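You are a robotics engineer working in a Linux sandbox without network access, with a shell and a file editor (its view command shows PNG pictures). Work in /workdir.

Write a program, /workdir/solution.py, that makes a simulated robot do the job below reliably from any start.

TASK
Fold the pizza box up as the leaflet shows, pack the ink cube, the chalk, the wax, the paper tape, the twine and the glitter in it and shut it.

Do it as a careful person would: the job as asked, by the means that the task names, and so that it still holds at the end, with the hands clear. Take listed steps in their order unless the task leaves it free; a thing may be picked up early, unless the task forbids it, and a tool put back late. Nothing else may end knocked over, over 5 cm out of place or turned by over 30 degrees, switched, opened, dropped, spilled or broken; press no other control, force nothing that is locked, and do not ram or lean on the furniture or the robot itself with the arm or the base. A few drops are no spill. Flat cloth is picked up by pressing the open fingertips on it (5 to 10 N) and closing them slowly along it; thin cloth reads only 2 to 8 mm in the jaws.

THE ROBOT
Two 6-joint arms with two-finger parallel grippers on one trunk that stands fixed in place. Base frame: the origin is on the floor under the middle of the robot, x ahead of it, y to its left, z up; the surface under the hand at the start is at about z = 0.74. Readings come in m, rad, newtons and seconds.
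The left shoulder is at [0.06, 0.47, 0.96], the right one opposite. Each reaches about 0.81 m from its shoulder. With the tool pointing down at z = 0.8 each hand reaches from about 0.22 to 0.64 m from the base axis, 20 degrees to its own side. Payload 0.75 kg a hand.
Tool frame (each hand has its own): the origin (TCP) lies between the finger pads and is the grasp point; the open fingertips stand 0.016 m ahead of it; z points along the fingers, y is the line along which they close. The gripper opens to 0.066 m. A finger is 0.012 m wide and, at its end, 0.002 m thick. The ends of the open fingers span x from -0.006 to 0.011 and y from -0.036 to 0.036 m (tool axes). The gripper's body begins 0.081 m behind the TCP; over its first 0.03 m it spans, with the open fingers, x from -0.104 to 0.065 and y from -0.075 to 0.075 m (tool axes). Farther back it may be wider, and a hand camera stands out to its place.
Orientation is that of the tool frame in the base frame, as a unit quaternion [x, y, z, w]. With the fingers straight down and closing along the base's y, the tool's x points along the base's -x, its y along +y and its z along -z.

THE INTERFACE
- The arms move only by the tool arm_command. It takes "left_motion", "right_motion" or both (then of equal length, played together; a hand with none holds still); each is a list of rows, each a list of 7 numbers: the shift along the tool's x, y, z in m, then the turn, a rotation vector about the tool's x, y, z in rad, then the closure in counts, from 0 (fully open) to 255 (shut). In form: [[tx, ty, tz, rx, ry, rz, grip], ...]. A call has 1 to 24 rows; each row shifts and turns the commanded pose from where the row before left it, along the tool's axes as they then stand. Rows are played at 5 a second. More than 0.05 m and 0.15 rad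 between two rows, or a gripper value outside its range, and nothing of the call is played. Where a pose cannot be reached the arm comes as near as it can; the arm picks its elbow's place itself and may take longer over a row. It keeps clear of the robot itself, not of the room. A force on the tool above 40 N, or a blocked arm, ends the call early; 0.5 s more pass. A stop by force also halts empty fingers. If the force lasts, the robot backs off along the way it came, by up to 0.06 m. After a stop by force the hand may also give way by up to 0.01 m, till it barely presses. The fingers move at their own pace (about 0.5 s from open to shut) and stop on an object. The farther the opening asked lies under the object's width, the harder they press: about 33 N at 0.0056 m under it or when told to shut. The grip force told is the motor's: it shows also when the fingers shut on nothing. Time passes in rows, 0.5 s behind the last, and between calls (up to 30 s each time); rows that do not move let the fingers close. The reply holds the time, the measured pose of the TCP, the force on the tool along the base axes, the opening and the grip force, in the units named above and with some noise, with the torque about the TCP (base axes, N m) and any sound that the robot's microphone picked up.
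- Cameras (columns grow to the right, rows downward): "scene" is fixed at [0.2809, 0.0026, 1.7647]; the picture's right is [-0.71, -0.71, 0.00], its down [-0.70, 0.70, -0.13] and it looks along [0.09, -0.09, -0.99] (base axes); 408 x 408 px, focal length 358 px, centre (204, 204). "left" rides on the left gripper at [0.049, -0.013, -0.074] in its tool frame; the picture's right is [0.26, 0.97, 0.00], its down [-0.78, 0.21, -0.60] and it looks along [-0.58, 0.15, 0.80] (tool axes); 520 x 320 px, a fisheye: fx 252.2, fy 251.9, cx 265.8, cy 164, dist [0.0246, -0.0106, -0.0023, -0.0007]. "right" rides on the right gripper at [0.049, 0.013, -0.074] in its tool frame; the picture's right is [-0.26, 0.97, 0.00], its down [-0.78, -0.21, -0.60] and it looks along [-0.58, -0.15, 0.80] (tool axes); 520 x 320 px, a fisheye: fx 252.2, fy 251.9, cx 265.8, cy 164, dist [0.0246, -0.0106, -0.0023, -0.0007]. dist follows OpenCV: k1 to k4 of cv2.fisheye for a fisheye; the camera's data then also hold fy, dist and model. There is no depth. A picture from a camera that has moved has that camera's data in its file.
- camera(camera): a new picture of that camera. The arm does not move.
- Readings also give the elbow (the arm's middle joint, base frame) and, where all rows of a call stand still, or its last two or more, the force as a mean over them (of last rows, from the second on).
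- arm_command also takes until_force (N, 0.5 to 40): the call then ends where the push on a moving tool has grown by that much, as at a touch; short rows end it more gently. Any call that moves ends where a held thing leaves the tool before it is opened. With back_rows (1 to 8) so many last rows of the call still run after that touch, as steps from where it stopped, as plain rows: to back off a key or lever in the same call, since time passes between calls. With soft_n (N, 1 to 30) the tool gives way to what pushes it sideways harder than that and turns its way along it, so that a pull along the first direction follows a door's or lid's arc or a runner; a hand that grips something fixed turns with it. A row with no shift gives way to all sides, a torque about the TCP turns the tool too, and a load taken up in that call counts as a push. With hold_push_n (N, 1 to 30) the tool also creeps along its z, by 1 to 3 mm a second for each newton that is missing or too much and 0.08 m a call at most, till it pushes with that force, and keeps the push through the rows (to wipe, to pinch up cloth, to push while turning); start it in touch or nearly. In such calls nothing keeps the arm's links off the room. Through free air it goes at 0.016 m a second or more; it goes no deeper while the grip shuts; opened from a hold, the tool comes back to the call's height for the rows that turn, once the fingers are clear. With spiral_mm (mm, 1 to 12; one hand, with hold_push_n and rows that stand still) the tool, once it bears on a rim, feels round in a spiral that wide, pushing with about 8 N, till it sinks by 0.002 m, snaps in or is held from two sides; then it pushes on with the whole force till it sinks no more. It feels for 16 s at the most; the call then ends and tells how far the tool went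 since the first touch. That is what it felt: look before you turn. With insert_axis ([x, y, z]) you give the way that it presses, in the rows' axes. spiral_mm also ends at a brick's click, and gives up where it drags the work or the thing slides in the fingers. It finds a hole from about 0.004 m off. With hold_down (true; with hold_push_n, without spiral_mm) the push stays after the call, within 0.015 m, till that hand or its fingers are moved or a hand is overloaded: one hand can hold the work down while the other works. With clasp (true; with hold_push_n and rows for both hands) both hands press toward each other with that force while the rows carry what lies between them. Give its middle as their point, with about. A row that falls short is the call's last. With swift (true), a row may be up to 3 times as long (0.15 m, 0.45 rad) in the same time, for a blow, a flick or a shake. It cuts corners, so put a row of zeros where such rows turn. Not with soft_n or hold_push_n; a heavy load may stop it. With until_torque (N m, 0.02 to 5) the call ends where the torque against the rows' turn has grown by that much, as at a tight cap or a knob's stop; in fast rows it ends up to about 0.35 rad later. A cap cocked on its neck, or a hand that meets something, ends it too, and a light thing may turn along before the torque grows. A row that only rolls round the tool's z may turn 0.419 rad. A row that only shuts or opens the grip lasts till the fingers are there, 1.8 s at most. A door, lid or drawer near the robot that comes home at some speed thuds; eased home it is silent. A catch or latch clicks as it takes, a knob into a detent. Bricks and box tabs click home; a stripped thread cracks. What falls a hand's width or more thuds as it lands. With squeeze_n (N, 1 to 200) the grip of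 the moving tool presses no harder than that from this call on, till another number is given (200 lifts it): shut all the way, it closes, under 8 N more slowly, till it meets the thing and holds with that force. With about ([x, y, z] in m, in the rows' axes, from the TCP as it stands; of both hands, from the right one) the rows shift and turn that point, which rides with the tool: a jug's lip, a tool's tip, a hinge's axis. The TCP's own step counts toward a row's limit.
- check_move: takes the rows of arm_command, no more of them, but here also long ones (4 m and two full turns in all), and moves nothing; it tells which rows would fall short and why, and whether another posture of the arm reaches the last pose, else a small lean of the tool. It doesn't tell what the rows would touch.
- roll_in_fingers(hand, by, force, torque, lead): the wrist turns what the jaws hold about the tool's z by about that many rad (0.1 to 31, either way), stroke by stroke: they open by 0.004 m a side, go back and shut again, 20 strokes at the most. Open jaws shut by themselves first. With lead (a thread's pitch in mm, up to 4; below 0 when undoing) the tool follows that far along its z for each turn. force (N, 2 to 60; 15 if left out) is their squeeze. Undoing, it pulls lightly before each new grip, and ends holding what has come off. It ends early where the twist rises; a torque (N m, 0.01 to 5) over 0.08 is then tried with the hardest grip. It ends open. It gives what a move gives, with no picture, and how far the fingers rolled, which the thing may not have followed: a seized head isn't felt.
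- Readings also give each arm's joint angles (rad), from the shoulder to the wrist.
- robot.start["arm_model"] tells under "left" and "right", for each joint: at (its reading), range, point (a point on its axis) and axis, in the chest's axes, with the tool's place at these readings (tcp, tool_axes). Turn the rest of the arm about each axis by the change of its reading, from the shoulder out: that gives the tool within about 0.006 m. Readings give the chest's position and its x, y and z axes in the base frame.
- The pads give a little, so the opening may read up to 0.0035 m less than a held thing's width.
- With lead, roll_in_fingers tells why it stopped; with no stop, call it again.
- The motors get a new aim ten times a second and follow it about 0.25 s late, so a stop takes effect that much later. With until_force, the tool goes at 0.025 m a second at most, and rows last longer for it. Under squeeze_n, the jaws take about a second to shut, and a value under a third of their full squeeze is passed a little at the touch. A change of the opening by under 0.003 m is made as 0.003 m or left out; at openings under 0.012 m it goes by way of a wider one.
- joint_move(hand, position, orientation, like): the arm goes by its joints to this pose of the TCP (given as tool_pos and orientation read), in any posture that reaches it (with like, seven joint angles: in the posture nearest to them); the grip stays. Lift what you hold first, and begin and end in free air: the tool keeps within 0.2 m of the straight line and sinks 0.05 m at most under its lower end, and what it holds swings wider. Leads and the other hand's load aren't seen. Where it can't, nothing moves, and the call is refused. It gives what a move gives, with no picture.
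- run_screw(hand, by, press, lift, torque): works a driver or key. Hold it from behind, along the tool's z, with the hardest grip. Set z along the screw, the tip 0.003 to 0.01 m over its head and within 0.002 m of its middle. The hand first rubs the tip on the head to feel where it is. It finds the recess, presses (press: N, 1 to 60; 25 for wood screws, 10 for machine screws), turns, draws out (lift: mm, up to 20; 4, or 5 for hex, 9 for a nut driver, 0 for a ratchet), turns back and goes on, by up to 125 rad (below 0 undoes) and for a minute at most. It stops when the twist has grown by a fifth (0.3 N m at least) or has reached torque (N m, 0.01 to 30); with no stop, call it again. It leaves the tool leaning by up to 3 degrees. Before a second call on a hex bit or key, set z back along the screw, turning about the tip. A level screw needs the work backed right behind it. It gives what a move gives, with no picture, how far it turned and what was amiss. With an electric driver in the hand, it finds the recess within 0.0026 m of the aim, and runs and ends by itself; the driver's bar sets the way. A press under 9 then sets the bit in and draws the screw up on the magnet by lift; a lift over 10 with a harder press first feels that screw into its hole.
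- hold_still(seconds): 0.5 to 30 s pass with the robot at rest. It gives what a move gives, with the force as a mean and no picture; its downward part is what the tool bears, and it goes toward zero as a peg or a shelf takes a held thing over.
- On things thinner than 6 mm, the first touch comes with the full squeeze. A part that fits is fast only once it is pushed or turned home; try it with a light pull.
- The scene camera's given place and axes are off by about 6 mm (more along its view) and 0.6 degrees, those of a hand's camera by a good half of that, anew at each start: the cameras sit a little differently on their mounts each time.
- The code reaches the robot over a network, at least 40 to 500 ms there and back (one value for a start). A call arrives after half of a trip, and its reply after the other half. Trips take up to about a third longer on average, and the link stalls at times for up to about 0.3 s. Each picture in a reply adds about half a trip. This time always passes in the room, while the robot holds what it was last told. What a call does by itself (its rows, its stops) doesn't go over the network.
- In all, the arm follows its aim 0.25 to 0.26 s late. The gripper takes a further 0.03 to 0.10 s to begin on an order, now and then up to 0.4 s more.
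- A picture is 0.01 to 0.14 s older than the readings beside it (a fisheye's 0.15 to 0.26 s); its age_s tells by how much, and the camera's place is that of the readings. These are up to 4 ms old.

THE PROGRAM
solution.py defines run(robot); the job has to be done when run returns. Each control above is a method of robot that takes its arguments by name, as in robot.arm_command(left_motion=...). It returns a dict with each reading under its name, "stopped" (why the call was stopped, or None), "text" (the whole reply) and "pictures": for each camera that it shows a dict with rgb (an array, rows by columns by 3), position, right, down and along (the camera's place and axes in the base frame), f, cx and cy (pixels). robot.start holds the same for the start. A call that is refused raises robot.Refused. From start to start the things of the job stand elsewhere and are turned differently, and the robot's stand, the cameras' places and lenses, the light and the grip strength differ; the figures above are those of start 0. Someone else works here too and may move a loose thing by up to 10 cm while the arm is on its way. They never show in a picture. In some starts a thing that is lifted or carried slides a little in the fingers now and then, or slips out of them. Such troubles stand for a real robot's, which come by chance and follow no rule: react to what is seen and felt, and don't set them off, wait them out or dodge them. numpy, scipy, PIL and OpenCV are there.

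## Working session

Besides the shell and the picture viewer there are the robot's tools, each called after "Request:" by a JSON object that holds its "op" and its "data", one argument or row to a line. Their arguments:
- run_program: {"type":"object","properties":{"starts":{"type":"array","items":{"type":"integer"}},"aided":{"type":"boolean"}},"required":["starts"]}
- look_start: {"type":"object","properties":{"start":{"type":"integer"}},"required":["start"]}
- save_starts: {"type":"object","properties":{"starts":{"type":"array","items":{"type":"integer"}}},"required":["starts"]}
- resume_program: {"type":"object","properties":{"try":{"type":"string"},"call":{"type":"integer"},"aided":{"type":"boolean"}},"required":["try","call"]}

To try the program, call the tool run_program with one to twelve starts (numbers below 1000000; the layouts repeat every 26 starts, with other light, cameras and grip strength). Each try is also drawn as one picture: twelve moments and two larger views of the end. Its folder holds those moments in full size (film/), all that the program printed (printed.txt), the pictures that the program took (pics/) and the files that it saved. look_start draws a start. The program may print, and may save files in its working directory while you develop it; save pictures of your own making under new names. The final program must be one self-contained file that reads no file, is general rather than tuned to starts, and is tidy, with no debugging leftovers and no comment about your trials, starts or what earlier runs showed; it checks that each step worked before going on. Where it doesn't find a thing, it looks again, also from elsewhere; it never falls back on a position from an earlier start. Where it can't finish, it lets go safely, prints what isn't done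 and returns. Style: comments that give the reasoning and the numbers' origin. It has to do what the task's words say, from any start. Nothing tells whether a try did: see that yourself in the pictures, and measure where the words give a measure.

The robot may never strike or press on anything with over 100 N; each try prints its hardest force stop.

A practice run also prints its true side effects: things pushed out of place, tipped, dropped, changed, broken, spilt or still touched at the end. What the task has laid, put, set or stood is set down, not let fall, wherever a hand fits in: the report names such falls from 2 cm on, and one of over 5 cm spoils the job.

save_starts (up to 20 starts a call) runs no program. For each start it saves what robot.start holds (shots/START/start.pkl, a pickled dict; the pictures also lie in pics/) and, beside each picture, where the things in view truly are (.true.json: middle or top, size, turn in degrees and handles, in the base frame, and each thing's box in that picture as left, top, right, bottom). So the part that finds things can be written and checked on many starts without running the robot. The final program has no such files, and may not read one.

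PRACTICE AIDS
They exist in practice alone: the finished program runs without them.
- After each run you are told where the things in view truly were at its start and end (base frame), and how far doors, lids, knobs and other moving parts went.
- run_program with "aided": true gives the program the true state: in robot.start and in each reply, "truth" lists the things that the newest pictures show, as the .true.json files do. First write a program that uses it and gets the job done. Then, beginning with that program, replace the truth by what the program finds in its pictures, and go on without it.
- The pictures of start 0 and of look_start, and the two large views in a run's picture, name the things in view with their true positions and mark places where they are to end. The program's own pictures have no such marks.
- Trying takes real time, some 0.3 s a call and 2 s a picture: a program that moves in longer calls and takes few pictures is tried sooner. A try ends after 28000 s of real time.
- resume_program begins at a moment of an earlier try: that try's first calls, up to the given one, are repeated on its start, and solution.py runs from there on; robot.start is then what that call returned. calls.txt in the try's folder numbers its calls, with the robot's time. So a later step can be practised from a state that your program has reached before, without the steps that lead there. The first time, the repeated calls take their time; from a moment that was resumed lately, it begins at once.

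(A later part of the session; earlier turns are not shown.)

```bash
cd /workdir; cat src/50_hands.py src/60_strokes.py
```

```text
# ---------------------------------------------------------------- moving

def line(start, end, step=0.03):
    """Aims on the straight way from one aim to another, the last included."""
    rotation = turn_of(end.R @ start.R.T)
    count = int(max(np.linalg.norm(end.p - start.p) / step, np.linalg.norm(rotation) / 0.12)) + 1
    return [Aim(start.p + (end.p - start.p) * s, turn(rotation * s) @ start.R,
                start.width + (end.width - start.width) * s, end.push) for s in np.arange(1, count + 1) / count]


def swing(arm, start, end):
    """Aims on the way that turns each joint evenly from one aim to another."""
    (a, b), _ = arm.chain.solve(np.array([start.p, end.p]), np.array([start.R, end.R]))
    count = int(np.abs(b - a).max() / 0.11) + 1
    places, axes, _, _ = arm.chain.links(np.linspace(a, b, count + 1)[1:])
    return [Aim(p, R, end.width) for p, R in zip(places, axes)]


def raised(aim, height):
    return Aim(aim.p + UP * height, aim.R, aim.width)


class Hands:
    """Both arms and the robot that moves them."""

    def __init__(self, robot):
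        self.robot = robot
        self.arms = {name: Arm(name, robot.start) for name in ("left", "right")}
        self.left, self.right = self.arms["left"], self.arms["right"]
        self.heard = ""

    def other(self, arm):
        return self.right if arm is self.left else self.left

    def take(self, reply):
        for arm in self.arms.values():
            arm.read(reply)
        return reply

    def jump(self, arm, aim):
        """Go to an aim in free air by the robot's own planner. This also sets the command to a known pose."""
        arm.restart(arm.solve([aim])[0][0] - arm.offset)
        at, axes, _, _ = arm.chain.links(arm.command, np.zeros(3))
        self.take(self.robot.joint_move(hand=arm.name, position=at.tolist(),
                                        orientation=Rotation.from_matrix(axes).as_quat().tolist(),
                                        like=np.insert(arm.command, 2, 0.0).tolist()))
        arm.in_step = True

    def follow(self, paths, rest=0, **options):
        """Play a list of aims for one or both arms together, one a row, then `rest` rows that stand still."""
        commands = {arm: arm.commands(aims) for arm, aims in paths.items()}
        rows = {arm: [] for arm in paths}
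        for i in range(max(map(len, commands.values())) + rest):
            due = {arm: c[min(i, len(c) - 1)] for arm, c in commands.items()}
            sizes = [np.linalg.norm(arm.step(q), axis=1) / [0.045, 0.135] for arm, (q, _) in due.items()]
            for left in range(int(np.max(sizes)) + 1, 0, -1):
                for arm, (q, width) in due.items():
                    rows[arm].append(arm.row(arm.command + (q - arm.command) / left, width))
        for i in range(0, max(map(len, rows.values())), 24):
            motions = {arm.name + "_motion": r[i:i + 24] for arm, r in rows.items()}
            reply = self.take(self.robot.arm_command(**motions, **options))
            if reply["stopped"] or "out of reach" in reply["text"]:
                # The robot has dropped its command and starts anew from about where the hands are.
                for arm in paths:
                    arm.restart(arm.q)
                raise Failed(f"the move was stopped: {reply['stopped'] or 'out of reach'}")
        return reply

    def move(self, arm, *aims, step=0.03, **options):
        """Go straight from aim to aim."""
        return self.follow({arm: sum((line(a, b, step) for a, b in zip((arm.goal, *aims), aims)), [])}, **options)

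    def picture(self, camera):
        return self.robot.camera(camera=camera)["pictures"][camera]


# ---------------------------------------------------------------- strokes

TIP_HALF = 5.2 * MM                  # half the width of a fingertip's edge


def astride(crease, lean, sideways, flip):
    """Tool axes with one finger beyond the other as seen from the crease. The tips lean toward the crease by `lean`
    and along it by `sideways` degrees; `flip` (1 or -1) picks the side on which the camera rides."""
    y = flip * crease.out
    upright = np.array([np.cross(y, -crease.up), y, -crease.up]).T
    return about(crease.axis, -lean) @ about(crease.out, sideways) @ upright


def one_finger(crease, R, width, tip, outer=1, push=None):
    """The aim that puts the lowest part of the outer (1) or inner (-1) fingertip's pad at a point."""
    finger = R[:, 1] * np.sign(R[:, 1] @ crease.out) * outer * width / 2
    corner = -R[:, 0] * TIP_HALF * np.clip(R[:, 0] @ crease.up / 0.1, -1, 1)
    return Aim(tip - finger - corner, R, width, push)


class FlapStroke:
    """Raises a flap that lies on the table and bends it over, with the pad of one open finger. No fingertip gets under
    card that lies flat: the pad first lifts the cut edge by friction till the crease keeps a little of the bend."""

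    LEAN = 6            # degrees; with 25 the edge slips off the pad
    LIFT = 22           # degrees; some 8 of them stay

    def __init__(self, name, length, radius, station, sideways, flip):
        """The flap's length from its crease, the radius at which the finger ends up pushing, and its place along
        the crease (all mm)."""
        self.name, self.length, self.radius = name, length, radius - abs(sideways) / 15
        self.station, self.sideways, self.flip = station, sideways, flip

    def hand(self, crease, degrees, tip, push):
        """The idle finger stays over the card; as the flap rises it can come in and make room for the other hand."""
        width = np.interp(degrees, [40, 80], [OPEN, 0.024])
        return one_finger(crease, astride(crease, self.LEAN, self.sideways, self.flip), width, tip, push=push)

    def on_edge(self, box, degrees, force=0.0, off=0.0):
        """The fingertip against the cut edge, or `off` metres clear of it, pushing toward the crease."""
        crease = Crease(box, self.name)
        way = crease.way(degrees)
        return self.hand(crease, degrees, crease.face(self.station, self.length, degrees) + off * way, -force * way)

    def behind(self, box, degrees, force=0.0, off=0.0):
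        """The finger behind the flap. Its edge slides up the pad as it rises; past upright the tip pushes its face."""
        crease = Crease(box, self.name)
        edge = crease.face(self.station, self.length, degrees)
        depth = min(np.interp(degrees, [35, 75], [8, self.length - self.radius]) * MM, edge[2] - TABLE_Z)
        inward = crease.way(max(degrees, 90) + 90)
        tip = edge - depth * crease.way(max(degrees, 90 - self.LEAN)) - off * inward
        return self.hand(crease, degrees, tip, force * inward)

    def tip(self, box, now):
        """Where the fingertip truly is: the flap's angle by that, and the distance from the crease in mm."""
        crease = Crease(box, self.name)
        tip = now.p - one_finger(crease, now.R, now.width, np.zeros(3)).p
        return crease.angle(tip), np.linalg.norm(np.cross(tip - crease.origin, crease.axis)) / MM

    def lifted(self, box, now):
        """While lifting: the flap's angle by the fingertip's height, and how far (m) that has run on toward the crease."""
        crease = Crease(box, self.name)
        tip = now.p - one_finger(crease, now.R, now.width, np.zeros(3)).p - crease.origin
        angle = np.arcsin(np.clip((tip @ crease.up + 0.0005) / (self.length * MM), -1, 1))
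        return np.degrees(angle), self.length * MM * np.cos(angle) - tip @ crease.out

    def hold_spots(self):
        """Where to hold the box, with a price. Off the line of the push the box turns, far from the crease it tips."""
        parent, point, axis, _ = PANELS[self.name]
        along, inward = np.abs(axis), np.array([axis[1], -axis[0]])
        return [(abs(aside) / 80 + (deep - 70) / 200, parent, point + (self.station + aside) * along + deep * inward)
                for aside in (0, -15, 15, -30, 30) for deep in (70, 85, 100, 115)]

    def outline(self, box, end):
        """A few aims that span the room the stroke needs."""
        start = self.behind(box, box.angles[self.name], off=0.004)
        return [raised(start, 0.04), start] + [self.behind(box, a) for a in np.linspace(45, end, 4)]


class EarStroke:
    """Sweeps an ear round with the shut fingertips, which reach a little way down behind its upper edge."""

    RADIUS, TOP, DEPTH = 38, 119, 12     # mm: from the ear's crease, its chamfered edge there, the fingers' overlap

    def __init__(self, name, R):
        self.name, self.R = name, R

    def aim(self, box, degrees, force=None, off=0.0):
        crease, sign = Crease(box, self.name), 1 if self.name[-1] == "+" else -1
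        inward, upward = crease.way(degrees + 90), crease.along * sign
        points = finger_points(0.0, 0.03, 31) @ self.R.T
        leading = points[points @ upward < self.DEPTH * MM]
        tip = crease.face(sign * (self.TOP - self.DEPTH), self.RADIUS, degrees)
        return Aim(tip - inward * ((leading @ inward).max() + off), self.R, 0.0, None if force is None else force * inward)

    def hold_spots(self):
        sign = 1 if self.name[-1] == "+" else -1
        return [(abs(x) / 300 + y / 500, "floor", (x, -sign * y)) for x in (0, -25, 25) for y in (0, 20, 40)]

    def outline(self, box, end):
        start = self.aim(box, box.angles[self.name], off=0.008)
        return [raised(start, 0.04), start] + [self.aim(box, a) for a in np.linspace(40, end, 4)]


class RollStroke:
    """Rolls the wall top and the inner wall over. One fingertip bends them while the other comes down outside the
    front wall, so that in the end the doubled wall stands between the pads."""

    name = "front"
    RADIUS = 26         # mm from the inner wall's crease; it is 37 mm long

    def __init__(self, station, sideways, flip):
        self.station, self.sideways, self.flip = station, sideways, flip

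    def aim(self, box, wall, bend, slack=0.0, off=0.0):
        """The hand with the front wall at `wall` degrees and the inner wall bent by `bend` against it."""
        crease = Crease(box, "front")
        inner = Crease(box.bent({"front": wall, "top": bend / 2}), "inner")
        tip = inner.face(self.station, self.RADIUS, bend / 2) + off * inner.way(bend / 2 - 90)
        width = max(0.0, (tip - crease.origin) @ crease.way(wall + 90) + CARD / 2 + slack)
        R = astride(crease, min(90 - wall, 20), self.sideways, self.flip)
        return one_finger(crease, R, width, tip, outer=-1)

    def hold_spots(self):
        return [(abs(y - self.station) / 300 + x / 300, "floor", (x, y)) for x in (0, 20, 40) for y in range(-60, 61, 20)]

    def outline(self, box, end):
        start = self.aim(box, box.angles["front"], box.angles["top"] + box.angles["inner"], off=0.01)
        return [raised(start, 0.04), start, self.aim(box, 72, 60), self.aim(box, 75, 110), self.aim(box, 90, 180)]
```

```bash
cd /workdir; cat src/70_job.py src/80_fold.py dbg.py ex/c0.py ex/f1.py mk.sh
```

```text
# ---------------------------------------------------------------- the job

SAFE = 0.012                         # room that a hand wants to things that it is not to touch


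class Workshop:
    """What the robot knows of the table, and the moves that all steps share."""

    HOLD = 19.0                      # N

    def __init__(self, robot):
        self.hands = Hands(robot)
        self.estimate = Estimate(self.hands.arms)
        self.clutter = []                # obstacles beside the box
        self.far = 0.645                 # the leaflet's foot
        self.holding = {}                # arm: the panel that it presses down

    @property
    def box(self):
        return self.estimate.box()

    def obstacles(self, box=None, without=()):
        names = [name for name in NAMES if name not in without]
        return self.clutter + [((box or self.box).standing(names), 0.008)]

    def home(self, arm):
        return Aim(np.array([0.3, arm.side * 0.47, 0.95]), attitude(0, 0, 0), OPEN)

    def travel(self, arm, end):
        """Bring a hand through free air to an aim, clear of the box and of the other arm."""
        other = self.hands.other(arm)
        obstacles = self.obstacles() + [(arm_points(other, [other.goal]), 0.02)]
        start = arm.goal

        def route(height, by_home):
            stops = [raised(a, max(0, TABLE_Z + height - a.p[2])) for a in (start, end)]
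            stops[1:1] = [self.home(arm)] * by_home
            middle = sum((swing(arm, a, b._replace(width=end.width)) for a, b in zip(stops, stops[1:])), [])
            return line(start, stops[0]) + middle + line(stops[-1], end)

        options = [(height + 0.3 * by_home, (height, by_home)) for height in (0, 0.08, 0.14, 0.22) for by_home in (0, 1)]
        (total, choice), = cheapest(options, lambda o: crowding(arm, route(*o)[::2], obstacles, self.far))
        if total > 3:
            raise Failed(f"no free way for the {arm.name} hand")
        self.hands.follow({arm: route(*choice)}, rest=1)
        if not arm.in_step:
            self.hands.jump(arm, end)
        self.estimate.drift(arm)

    def look(self, arm):
        """Refine the belief by a picture from a hand that stands still."""
        picture = self.hands.picture(arm.name)
        if arm.opening > OPEN - 0.001:
            self.estimate.see_fingers(arm.name, picture)
        return self.estimate.see_box(arm.name, picture)

    # -- holding the box down

    def hold_options(self, arm, spots):
        """Shut fingertips on a panel, leaning away from the other hand."""
        box, options = self.box, []
        for price, panel, spot in spots:
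            if cv2.pointPolygonTest(np.float32(PANELS[panel][3]), tuple(map(float, spot)), True) < 12:
                continue
            away = bearing(box.at(*spot, 3) - arm.chain.shoulder)
            for lean, swerve, roll in product((22, 32, 42), (-40, -20, 0, 20, 40), (0, 90, -90)):
                R = attitude(away + swerve, lean, away + swerve + roll)
                options.append((price + lean / 400 + abs(swerve) / 1000 + abs(roll) / 2000, (panel, tuple(spot), R)))
        return options

    def hold_aims(self, hold):
        _, spot, R = hold
        sunk = (finger_points(0.0) @ R.T)[:, 2].min()
        aim = Aim(self.box.at(*spot, 3) - UP * sunk, R, 0.0)
        return [Aim(aim.p - R[:, 2] * 0.06, R, 0.0), aim]

    def hold(self, arm, hold):
        if self.holding.get(arm) is hold:
            return
        self.let_go(arm)
        self.travel(arm, self.hold_aims(hold)[0])
        self.look(arm)
        aim = self.hold_aims(hold)[1]
        near = line(arm.goal, raised(aim, 0.006))
        self.holding[arm] = hold
        self.hands.follow({arm: near + line(near[-1], aim, 0.003)
                           + [aim._replace(push=-UP * self.HOLD * s) for s in (0.3, 0.6, 1)]})
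        arm.way[:] = 0                   # from here on the joints' friction helps to hold the box, whichever way

    def push(self, arm, aims, **options):
        """Play aims that push on the box, while the hand that holds it down pushes back along the table."""
        other, paths = self.hands.other(arm), {arm: aims}
        if other in self.holding:
            pushes = [np.zeros(3) if aim.push is None else aim.push for aim in aims]
            paths[other] = [Aim(None, None, 0.0, -UP * self.HOLD - 0.8 * push * [1, 1, 0]) for push in pushes]
        return self.hands.follow(paths, **options)

    def let_go(self, arm):
        if self.holding.pop(arm, None):
            aim = arm.goal
            self.hands.follow({arm: [raised(aim, 0.003), raised(aim, 0.008)]
                               + line(raised(aim, 0.008), Aim(aim.p - aim.R[:, 2] * 0.06, aim.R, aim.width))})

    def park(self, arm):
        self.let_go(arm)
        self.travel(arm, self.home(arm))

    def plan(self, arm, strokes, end):
        """The stroke for one hand and the hold for the other that leave the most room."""
        box, other, name = self.box, self.hands.other(arm), strokes[0][1].name
        still = self.obstacles(without=carried_by(name))
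        swept = np.vstack([box.bent({name: a}).standing(carried_by(name)) for a in np.linspace(box.angles[name], end, 5)])
        plans = []
        for total, stroke in cheapest(strokes, lambda s: crowding(arm, s.outline(box, end), still, self.far), 6):
            if plans and total >= min(plan[0] for plan in plans):
                break
            holds = self.hold_options(other, stroke.hold_spots())
            if other in self.holding:             # staying where it is saves the other hand a trip
                panel, spot, _ = self.holding[other]
                holds += [(price + np.linalg.norm(np.subtract(place, spot)) / 80, self.holding[other])
                          for price, parent, place in stroke.hold_spots() if parent == panel]
            busy = still + [(swept, 0.008), (arm_points(arm, stroke.outline(box, end)), 0.025)]
            (more, hold), = cheapest(holds, lambda h: crowding(other, self.hold_aims(h), busy, self.far))
            plans.append((total + more, stroke, hold))
        best = min(plans, key=lambda plan: plan[0])
        if best[0] > 3:
            raise Failed(f"no room to fold the {name} {best[0]:.1f}")
        return best


class Folder(Workshop):

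    def arm_of(self, name):
        return self.hands.left if name[-1] == "+" else self.hands.right

    def lift_edge(self, arm, stroke, grip):
        """Lift a flat flap by its cut edge. Tells whether the edge stayed on the fingertip."""
        box = self.box
        beside = stroke.on_edge(box, 0, off=0.004)
        down = line(arm.goal, raised(beside, 0.008), 0.02) + line(raised(beside, 0.008), beside, 0.003)
        # The fingertip bears on the table with 3 N till it has the edge, so that it cannot ride over the card.
        across = [beside] * 2 + [stroke.on_edge(box, 0, off=0.002)] + [stroke.on_edge(box, 0, f) for f in (0, 2, 4, 6)]
        across += [stroke.on_edge(box, 2, f) for f in np.linspace(8, grip, 3)]
        self.push(arm, down + [aim._replace(push=aim.push - 3 * UP) for aim in across])
        note("edge", *stroke.tip(box, arm.now), arm.force, self.hands.other(arm).force, self)
        angle, asked = 0.0, 2.0
        while asked < angle + 35 and angle < stroke.LIFT:
            # The push follows the flap's true angle, which lags behind the one asked for.
            push = stroke.on_edge(box, angle, grip).push
            self.push(arm, [stroke.on_edge(box, asked + more)._replace(push=push) for more in (2, 4)])
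            asked += 4
            rise, slid = stroke.lifted(box, arm.now)
            note("lift", stroke.name, asked, rise, slid, arm.force, self.hands.other(arm).force, self)
            if slid > 0.016:
                self.push(arm, [Aim(arm.now.p + UP * 0.005, arm.goal.R, OPEN)])
                break
            angle = rise
        else:
            back = zip(np.linspace(angle, 10, 4), np.linspace(grip, 0.3 * grip, 4))
            self.push(arm, [stroke.on_edge(box, a, f) for a, f in back] + [stroke.on_edge(box, 10, off=0.004)])
        self.hands.move(arm, raised(beside, 0.04), rest=1)
        return angle

    def bend_flap(self, arm, stroke, end, dwell=2):
        """Push a flap that stands off the table over to an angle. Gives the angle that the finger reached."""
        hands, box, name = self.hands, self.box, stroke.name
        start = box.angles[name]
        first = stroke.behind(box, start, off=0.005)
        angles = np.r_[np.arange(start, 45, 3), np.arange(max(45, start), end - 15, 5)]
        forces = np.interp(angles, [20, 60, 90], [10, 7, 5]) * 39 / stroke.length ** 0.5 / 39 ** 0.5
        ramp = [stroke.behind(box, start, f) for f in np.linspace(0, forces[0], 4)[:-1]]
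        self.push(arm, line(arm.goal, first, 0.006) + ramp + [stroke.behind(box, a, f) for a, f in zip(angles, forces)])
        asked = angles[-1]
        for _ in range(4):
            got, radius = stroke.tip(box, arm.now)
            note("flap", name, "asked", asked, "got", got, radius, self)
            if got > end - 3:
                break
            more = np.linspace(asked, asked + min(20, end - got), 4)[1:]
            self.push(arm, [stroke.behind(box, a, 5) for a in more])
            asked = more[-1]
        if dwell:
            hands.take(hands.robot.hold_still(seconds=dwell))
        back = [stroke.behind(box, a, f) for a, f in zip(np.linspace(got, 0.55 * got - 5, 8), np.linspace(3, 0, 8))]
        clear = stroke.behind(box, 0.55 * got - 5, off=0.004)
        self.push(arm, back + [clear] + line(clear, raised(clear, (stroke.length - stroke.radius + 30) * MM)))
        return got

    def fold_flap(self, arm, strokes, end):
        other = self.hands.other(arm)
        total, stroke, hold = self.plan(arm, strokes, end)
        print("plan", stroke.name, round(total, 2), vars(stroke), hold[1])
        if self.holding.get(other) is not hold:
            self.park(arm)
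        self.hold(other, hold)
        self.travel(arm, stroke.outline(self.box, end)[0])
        self.look(arm)
        if self.box.angles[stroke.name] < 8:
            angle = self.lift_edge(arm, stroke, 14 * (39 / stroke.length) ** 0.5)
            if angle < 17:
                raise Failed("slipped")
            self.estimate.expect(stroke.name, 0.6 * (angle - 11), 2)
            self.estimate.loosen(0.003, 2)
            self.look(arm)
            note("set", self.box.angles[stroke.name], self)
        got = self.bend_flap(arm, stroke, end)
        self.estimate.expect(stroke.name, 0.57 * got, 6)
        self.estimate.loosen(0.003, 1)

    def fold_side(self, name, end=144):
        arm = self.arm_of(name)
        strokes = [(abs(sideways) / 150 + abs(station) / 300, FlapStroke(name, WALL, 31, station, sideways, flip))
                   for station, sideways, flip in product((0, -25, 25, -50, 50), (0, -15, 15, -30, 30), (1, -1))]
        self.fold_flap(arm, strokes, end)

    def fold_ear(self, name, end=155):
        arm, hands = self.arm_of(name), self.hands
        other = hands.other(arm)
        crease = Crease(self.box, name)
        away = bearing(crease.origin - arm.chain.shoulder)
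        strokes = [(lean / 200 + abs(swerve) / 1000 + abs(roll) / 2000, EarStroke(name, attitude(away + swerve, lean, away + roll)))
                   for lean, swerve, roll in product((0, 10, 20, 30), (-40, 0, 40), (0, -45, 45, -90, 90))]
        total, stroke, hold = self.plan(arm, strokes, end)
        print("plan", stroke.name, round(total, 2), np.degrees(np.arccos(-stroke.R[2, 2])), hold[1])
        if self.holding.get(other) is not hold:
            self.park(arm)
        self.hold(other, hold)
        self.travel(arm, stroke.outline(self.box, end)[0])
        self.look(arm)
        box = self.box
        start = box.angles[name]
        hands.move(arm, stroke.aim(box, start, off=0.008), step=0.015)
        hands.follow({arm: [stroke.aim(box, a, 1.0) for a in np.arange(start - 10, end + 1, 7.5)]})
        note("ear", name, "off by", (arm.now.p - stroke.aim(box, end).p) * 1000, self)
        hands.follow({arm: [stroke.aim(box, a) for a in np.linspace(end, 0.5 * end - 15, 8)]})
        hands.move(arm, raised(arm.goal, 0.04))
        self.estimate.expect(name, 0.55 * end, 8)

    def slide(self, arm, side, shift, yaw):
        """Take the box by a side wall and slide it over the table."""
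        hands = self.hands
        self.park(hands.other(arm))

        def grip(box, width, station=0, sideways=0, flip=1):
            crease, angle = Crease(box, side), box.angles[side]
            R = astride(crease, 90 - angle, sideways, flip)
            return Aim(crease.origin + (station * crease.along + 24 * crease.way(angle)) * MM, R, width)

        self.travel(arm, raised(grip(self.box, OPEN), 0.05))
        self.look(arm)
        box = self.box
        hands.move(arm, grip(box, 0.03), step=0.015)
        hands.follow({arm: [grip(box, 0.0)]}, rest=4, squeeze_n=15)
        poses = [Box(box.origin + shift * s, about(UP, yaw * s) @ box.axes, box.angles) for s in np.linspace(0, 1, 12)]
        hands.follow({arm: [grip(b, 0.0) for b in poses]})
        hands.follow({arm: [grip(poses[-1], 0.03)]}, rest=2, squeeze_n=200)
        hands.move(arm, raised(grip(poses[-1], OPEN), 0.05))
        self.estimate.mean[self.estimate.POSE] += [*shift, 0, 0, np.radians(yaw)]
        self.estimate.loosen(0.004, 2)
        self.look(arm)


def calibrate(robot):
    W = Folder(robot); H, E = W.hands, W.estimate
    T = all_things(robot)
    W.clutter = true_clutter(T)
    tb = truth_of(robot.start)["box"]
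    E.mean[E.POSE] = [tb[0], tb[1], 0.7415, 0, 0, np.radians(tb[3])]
    for arm in (H.left, H.right): H.jump(arm, W.home(arm))
    for arm in (H.left, H.right):
        s = arm.side
        for (x, y, z), hd, lean, back in (((20, 80, 130), -s * 60, 25, -s * 60), ((-20, 90, 90), -s * 90, 35, s*0), ((90, 60, 110), -s * 50, 20, -s * 150), ((-60, 30, 70), -s * 60, 15, -s*20)):
            W.travel(arm, Aim(W.box.at(x, s * y, z), attitude(hd, lean, back), OPEN))
            pic = H.picture(arm.name); E.see_fingers(arm.name, pic)
            share = E.see_box(arm.name, pic, (30, 20, 12, 8, 5, 3, 3))
        W.park(arm)
    print(E.see_box("scene", H.picture("scene")), W.box.origin * 1000, W.box.yaw)
    return W
def run(robot):
    robot = Counting(robot)
    W = load_state("/workdir/runs/026_start0/cal.pkl", robot); H = W.hands
    for m in "+-":
        W.fold_side("side" + m)
        arm = W.arm_of(m)
        snap(W, "side" + m, arm.name); note("rest", W); adopt(W)
    save_state("sides", robot, W)
    for m in "-+":
        for e in ("front ear", "back ear"):
            W.fold_ear(e + m)
            snap(W, e[0] + "ear" + m, W.arm_of(m).name); note("rest", W); adopt(W)
    W.slide(H.left, "side+", np.array([0.03, 0, 0]), 0)
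    note("slid", W.box.origin * 1000, W.box.yaw, W)
    for arm in (H.left, H.right): W.park(arm)
    snap(W, "ears"); note("end", W)
    save_state("ears", robot, W)
#!/bin/bash
# usage: mk.sh experiment.py  -> solution.py
cd /workdir; cat src/[0-9]*.py src/dbg.py "$@" > solution.py; python3 -m py_compile solution.pycat: dbg.py: No such file or directory
```

```bash
cd /workdir; cat src/dbg.py; cat ex/f2.py ex/f3.py; cat lay.py mont.py; ls runs/033_start0 runs/033_start0/film; tail -12 runs/033_start0/calls.txt | cut -c1-200
```

```text
# ---- development helpers
import pickle
np.set_printoptions(precision=1, suppress=True, linewidth=200)
TN = {"right side": "side-", "left side": "side+", "right back ear": "back ear-", "left back ear": "back ear+",
      "right front ear": "front ear-", "left front ear": "front ear+", "right lid wing": "wing-", "left lid wing": "wing+",
      "back wall": "back", "front wall": "front", "wall top": "top", "inner wall": "inner", "lid": "lid", "lid flap": "flap"}


def truth_of(reply):
    out = {}
    for t in reply.get("truth") or []:
        n = t["name"]
        if n == "pizza box":
            out["box"] = (*t["centre"], wrap(t["yaw"] + 90), t["tilt"])
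        elif n.startswith("pizza box ") and "now" in t:
            out[TN.get(n[10:], n[10:])] = t["now"]
    return out


def draw(view, box, tg=None, sc=2):
    im = cv2.resize(view.picture["rgb"][..., ::-1], None, fx=sc, fy=sc, interpolation=cv2.INTER_CUBIC)
    for n in NAMES:
        uv = view.project(box.on(n, RINGS[n]))
        cv2.polylines(im, [np.round(np.clip((uv + 0.5) * sc - 0.5, -4000, 4000) * 8).astype("i4")], True, (255, 128, 0), 1, cv2.LINE_AA, 3)
    if tg is not None:
        for u in tg:
            cv2.circle(im, tuple(np.round((u + 0.5) * sc - 0.5).astype(int)), 1, (0, 200, 0), -1)
    return im


class Counting:
    def __init__(self, robot):
        self._r, self.n, self.start, self.Refused, self.truth = robot, 0, robot.start, robot.Refused, {}
        self.known = {}

    def __getattr__(self, name):
        def call(**kw):
            r = getattr(self._r, name)(**kw)
            self.n += 1
            self.truth = truth_of(r); self.known.update(self.truth)
            self.all_truth = r.get("truth")
            if r.get("stopped"):
                print("   !! call", self.n, name, "stopped:", r["stopped"])
            extra = [k for k in r if k not in self.start and k not in ("taken", "truth", "pictures") and "joints allow" not in k and "mean force" not in k and "stop" not in k]
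            for k in extra:
                print("   !! call", self.n, k, ":", r[k])
            return r
        return call


def _register():
    import sys, types
    m = types.ModuleType("devsol")
    for k, v in list(globals().items()):
        if isinstance(v, type) and v.__module__ in ("<run_path>", "__main__", "solution", "devsol", __name__):
            v.__module__ = "devsol"
            setattr(m, k, v)
    sys.modules["devsol"] = m


def save_state(name, robot, obj):
    _register()
    H = obj[0] if isinstance(obj, tuple) else obj.hands
    keep, H.robot = H.robot, None
    pickle.dump((robot.n, obj), open(name + ".pkl", "wb"))
    H.robot = keep
    print("checkpoint", name, "call", robot.n)


def load_state(path, robot):
    _register()
    robot.n, obj = pickle.load(open(path, "rb"))
    H = obj[0] if isinstance(obj, tuple) else obj.hands
    H.robot = robot
    return obj




def true_clutter(T):
    boards, items = [], []
    for trio in (("ink cube", "chalk", "wax"), ("paper tape", "twine", "glitter")):
        c = np.array([T[n]["centre"] for n in trio])
        R = about(UP, bearing(c[2] - c[0]))
        boards.append(block([-0.12, -0.0425, 0], [0.12, 0.0425, 0], 0.005) @ R.T + [*c.mean(0)[:2], 0.748])
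        items += [block([-0.018, -0.018, 0], [0.018, 0.018, 0.019], 0.009) @ R.T + [*p[:2], 0.748] for p in c]
    return [(np.vstack(boards), 0.005), (np.vstack(items), 0.012)]


def note(*a):
    W = a[-1]
    t = W.hands.robot.truth
    f = lambda v: (np.round(v, 1) if not isinstance(v, str) else v)
    print(f"[{W.hands.robot.n}]", *map(f, a[:-1]), "| T:", {k: round(v) for k, v in t.items() if k != "box" and abs(v) > 1.5},
          np.array(t["box"])[[0, 1, 3, 4]] * [1000, 1000, 1, 1] if "box" in t else "")


def adopt(W, spread=1.5):
    """Take the crease angles from the truth of the newest pictures."""
    for k, v in W.hands.robot.truth.items():
        if k != "box":
            W.estimate.expect(k, v, spread)


def all_things(robot):
    import json, glob
    return {t["name"]: t for t in robot.start["truth"]}


def snap(W, name, cam="scene"):
    pic = W.hands.picture(cam)
    cv2.imwrite(name + ".png", draw(W.estimate.view(cam, pic), W.box))
    return pic
def run(robot):
    robot = Counting(robot)
    W = load_state("/workdir/runs/021_start0/sides.pkl", robot); H = W.hands
    s = FlapStroke("side-", WALL, -25, 0, 1)
    for end, dwell in ((130, 0), (130, 3), (130, 10), (138, 3), (148, 3), (160, 3)):
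        print("=====", end, dwell)
        H.move(H.right, s.outline(W.box, end)[0])
        W.bend_flap(H.right, s, end, dwell)
        note("rest", W); adopt(W)
    snap(W, "a", "right"); note("rest", W)
def run(robot):
    robot = Counting(robot)
    W = load_state("/workdir/runs/026_start0/cal.pkl", robot); H = W.hands
    s = FlapStroke("side+", WALL, 25, 0, 1)
    hold = W.plan(H.left, [(0, s)], 144, "floor", [(-40, -50)])[2]
    W.hold(H.right, hold)
    arm = H.left
    W.travel(arm, s.outline(W.box, 144)[0]); W.look(arm)
    save_state("ready", robot, W)
    box = W.box; c = Crease(box, "side+")
    f = lambda a: box.local(a.p - one_finger(c, a.R, a.width, np.zeros(3)).p)
    W.catch_edge(arm, lambda *a, **k: s.aim(box, *a, **k), 8)
    for a in range(3, 46, 3):
        aim = s.aim(box, a, 8); aim = aim._replace(push=aim.push - UP * max(0, 3 - a / 4))
        H.follow({arm: [aim]})
        note(a, f(arm.goal), f(arm.now), arm.force, arm.way, np.degrees(turn_of(arm.now.R @ arm.goal.R.T) @ box.axes), W)
import json,glob,pickle,time,numpy as np
exec(''.join(open(f).read() for f in sorted(glob.glob('/workdir/src/[0-9]*.py'))+['/workdir/src/dbg.py']))
def layout(i):
    T={}
    for f in glob.glob(f'/workdir/shots/{i}/**/*.true.json',recursive=True):
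        j=json.load(open(f)); j=j if isinstance(j,list) else j.get('things',j)
        for t in j: T[t['name']]=t
    b=T['pizza box']
    box=Box(np.array([*b['centre'][:2],0.7415]),about(UP,wrap(b['yaw']+90)),{n:0 for n in CREASES})
    return box,T,pickle.load(open(f'/workdir/shots/{i}/start.pkl','rb'))
class Dummy:
    def __init__(s,start): s.start=start
def shop(i,cls=None):
    box,T,s=layout(i)
    W=(cls or Workshop)(Dummy(s)); E=W.estimate
    E.mean[E.POSE]=[*box.origin,0,0,np.radians(box.yaw)]
    W.clutter=true_clutter(T)
    return W
import sys,cv2,numpy as np
# usage: mont.py out scale cols rot files...
out,sc,cols,rot=sys.argv[1],float(sys.argv[2]),int(sys.argv[3]),int(sys.argv[4])
ims=[]
for f in sys.argv[5:]:
    im=cv2.imread(f)
    if rot and ('left' in f or 'right' in f): im=im[::-1,::-1]
    im=cv2.resize(im,None,fx=sc,fy=sc,interpolation=cv2.INTER_CUBIC if sc>1 else cv2.INTER_AREA)
    cv2.putText(im,f.split('/')[-1][:-4],(3,14),0,0.5,(0,0,255),1)
    ims.append(im)
H=max(i.shape[0] for i in ims);W=max(i.shape[1] for i in ims)
ims=[np.pad(i,((0,H-i.shape[0]),(0,W-i.shape[1]),(0,0))) for i in ims]
while len(ims)%cols: ims.append(ims[0]*0)
cv2.imwrite(out,np.vstack([np.hstack(ims[i:i+cols]) for i in range(0,len(ims),cols)]))
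runs/033_start0:
bear-.png
calls.txt
fear-.png
film
film.png
pics
printed.txt
side+.png
side-.png
sides.pkl
solution.py

runs/033_start0/film:
00_66s.png
01_82s.png
02_93s.png
03_104s.png
04_119s.png
05_148s.png
06_156s.png
07_177s.png
08_199s.png
09_241s.png
10_275s.png
11_300s.png
97 266.3 s arm_command
98 266.5 s camera
99 274.6 s arm_command
100 280.1 s arm_command
101 282.6 s arm_command
102 286.1 s arm_command
103 286.3 s camera
104 289.0 s arm_command
105 294.4 s arm_command
106 294.5 s camera
107 296.0 s arm_command
108 299.8 s arm_command
```

```bash
cd /workdir; ls runs | tail -5; ls runs/033_start0/*.png; ls start0 start0/pics
```

```text
029_start0
030_start0
031_start0
032_start0
033_start0
runs/033_start0/bear-.png
runs/033_start0/fear-.png
runs/033_start0/film.png
runs/033_start0/side+.png
runs/033_start0/side-.png
start0:
pics

start0/pics:
000_left.json
000_left.png
000_right.json
000_right.png
000_scene.json
000_scene.png
```

View /workdir/runs/033_start0/film.png

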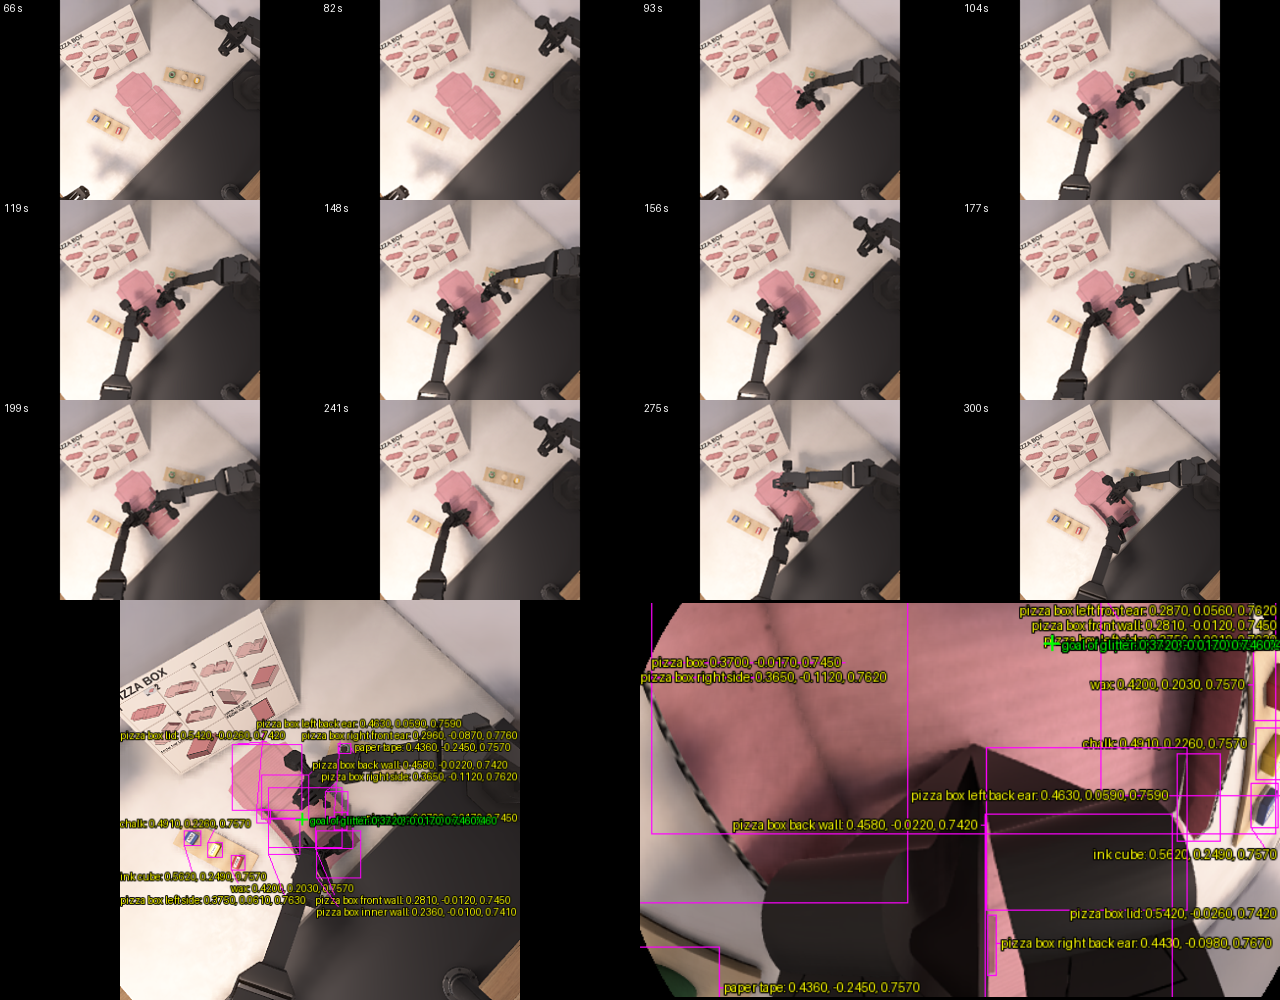

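```bash
cd /workdir; ls runs/033_start0/pics | tail; python3 mont.py v/a.png 0.7 2 0 runs/033_start0/fear-.png runs/033_start0/bear-.png runs/033_start0/side+.png runs/033_start0/side-.png
```

```text
116_left.json
116_left.png
120_right.json
120_right.png
125_right.json
125_right.png
131_right.json
131_right.png
135_left.json
135_left.png
```

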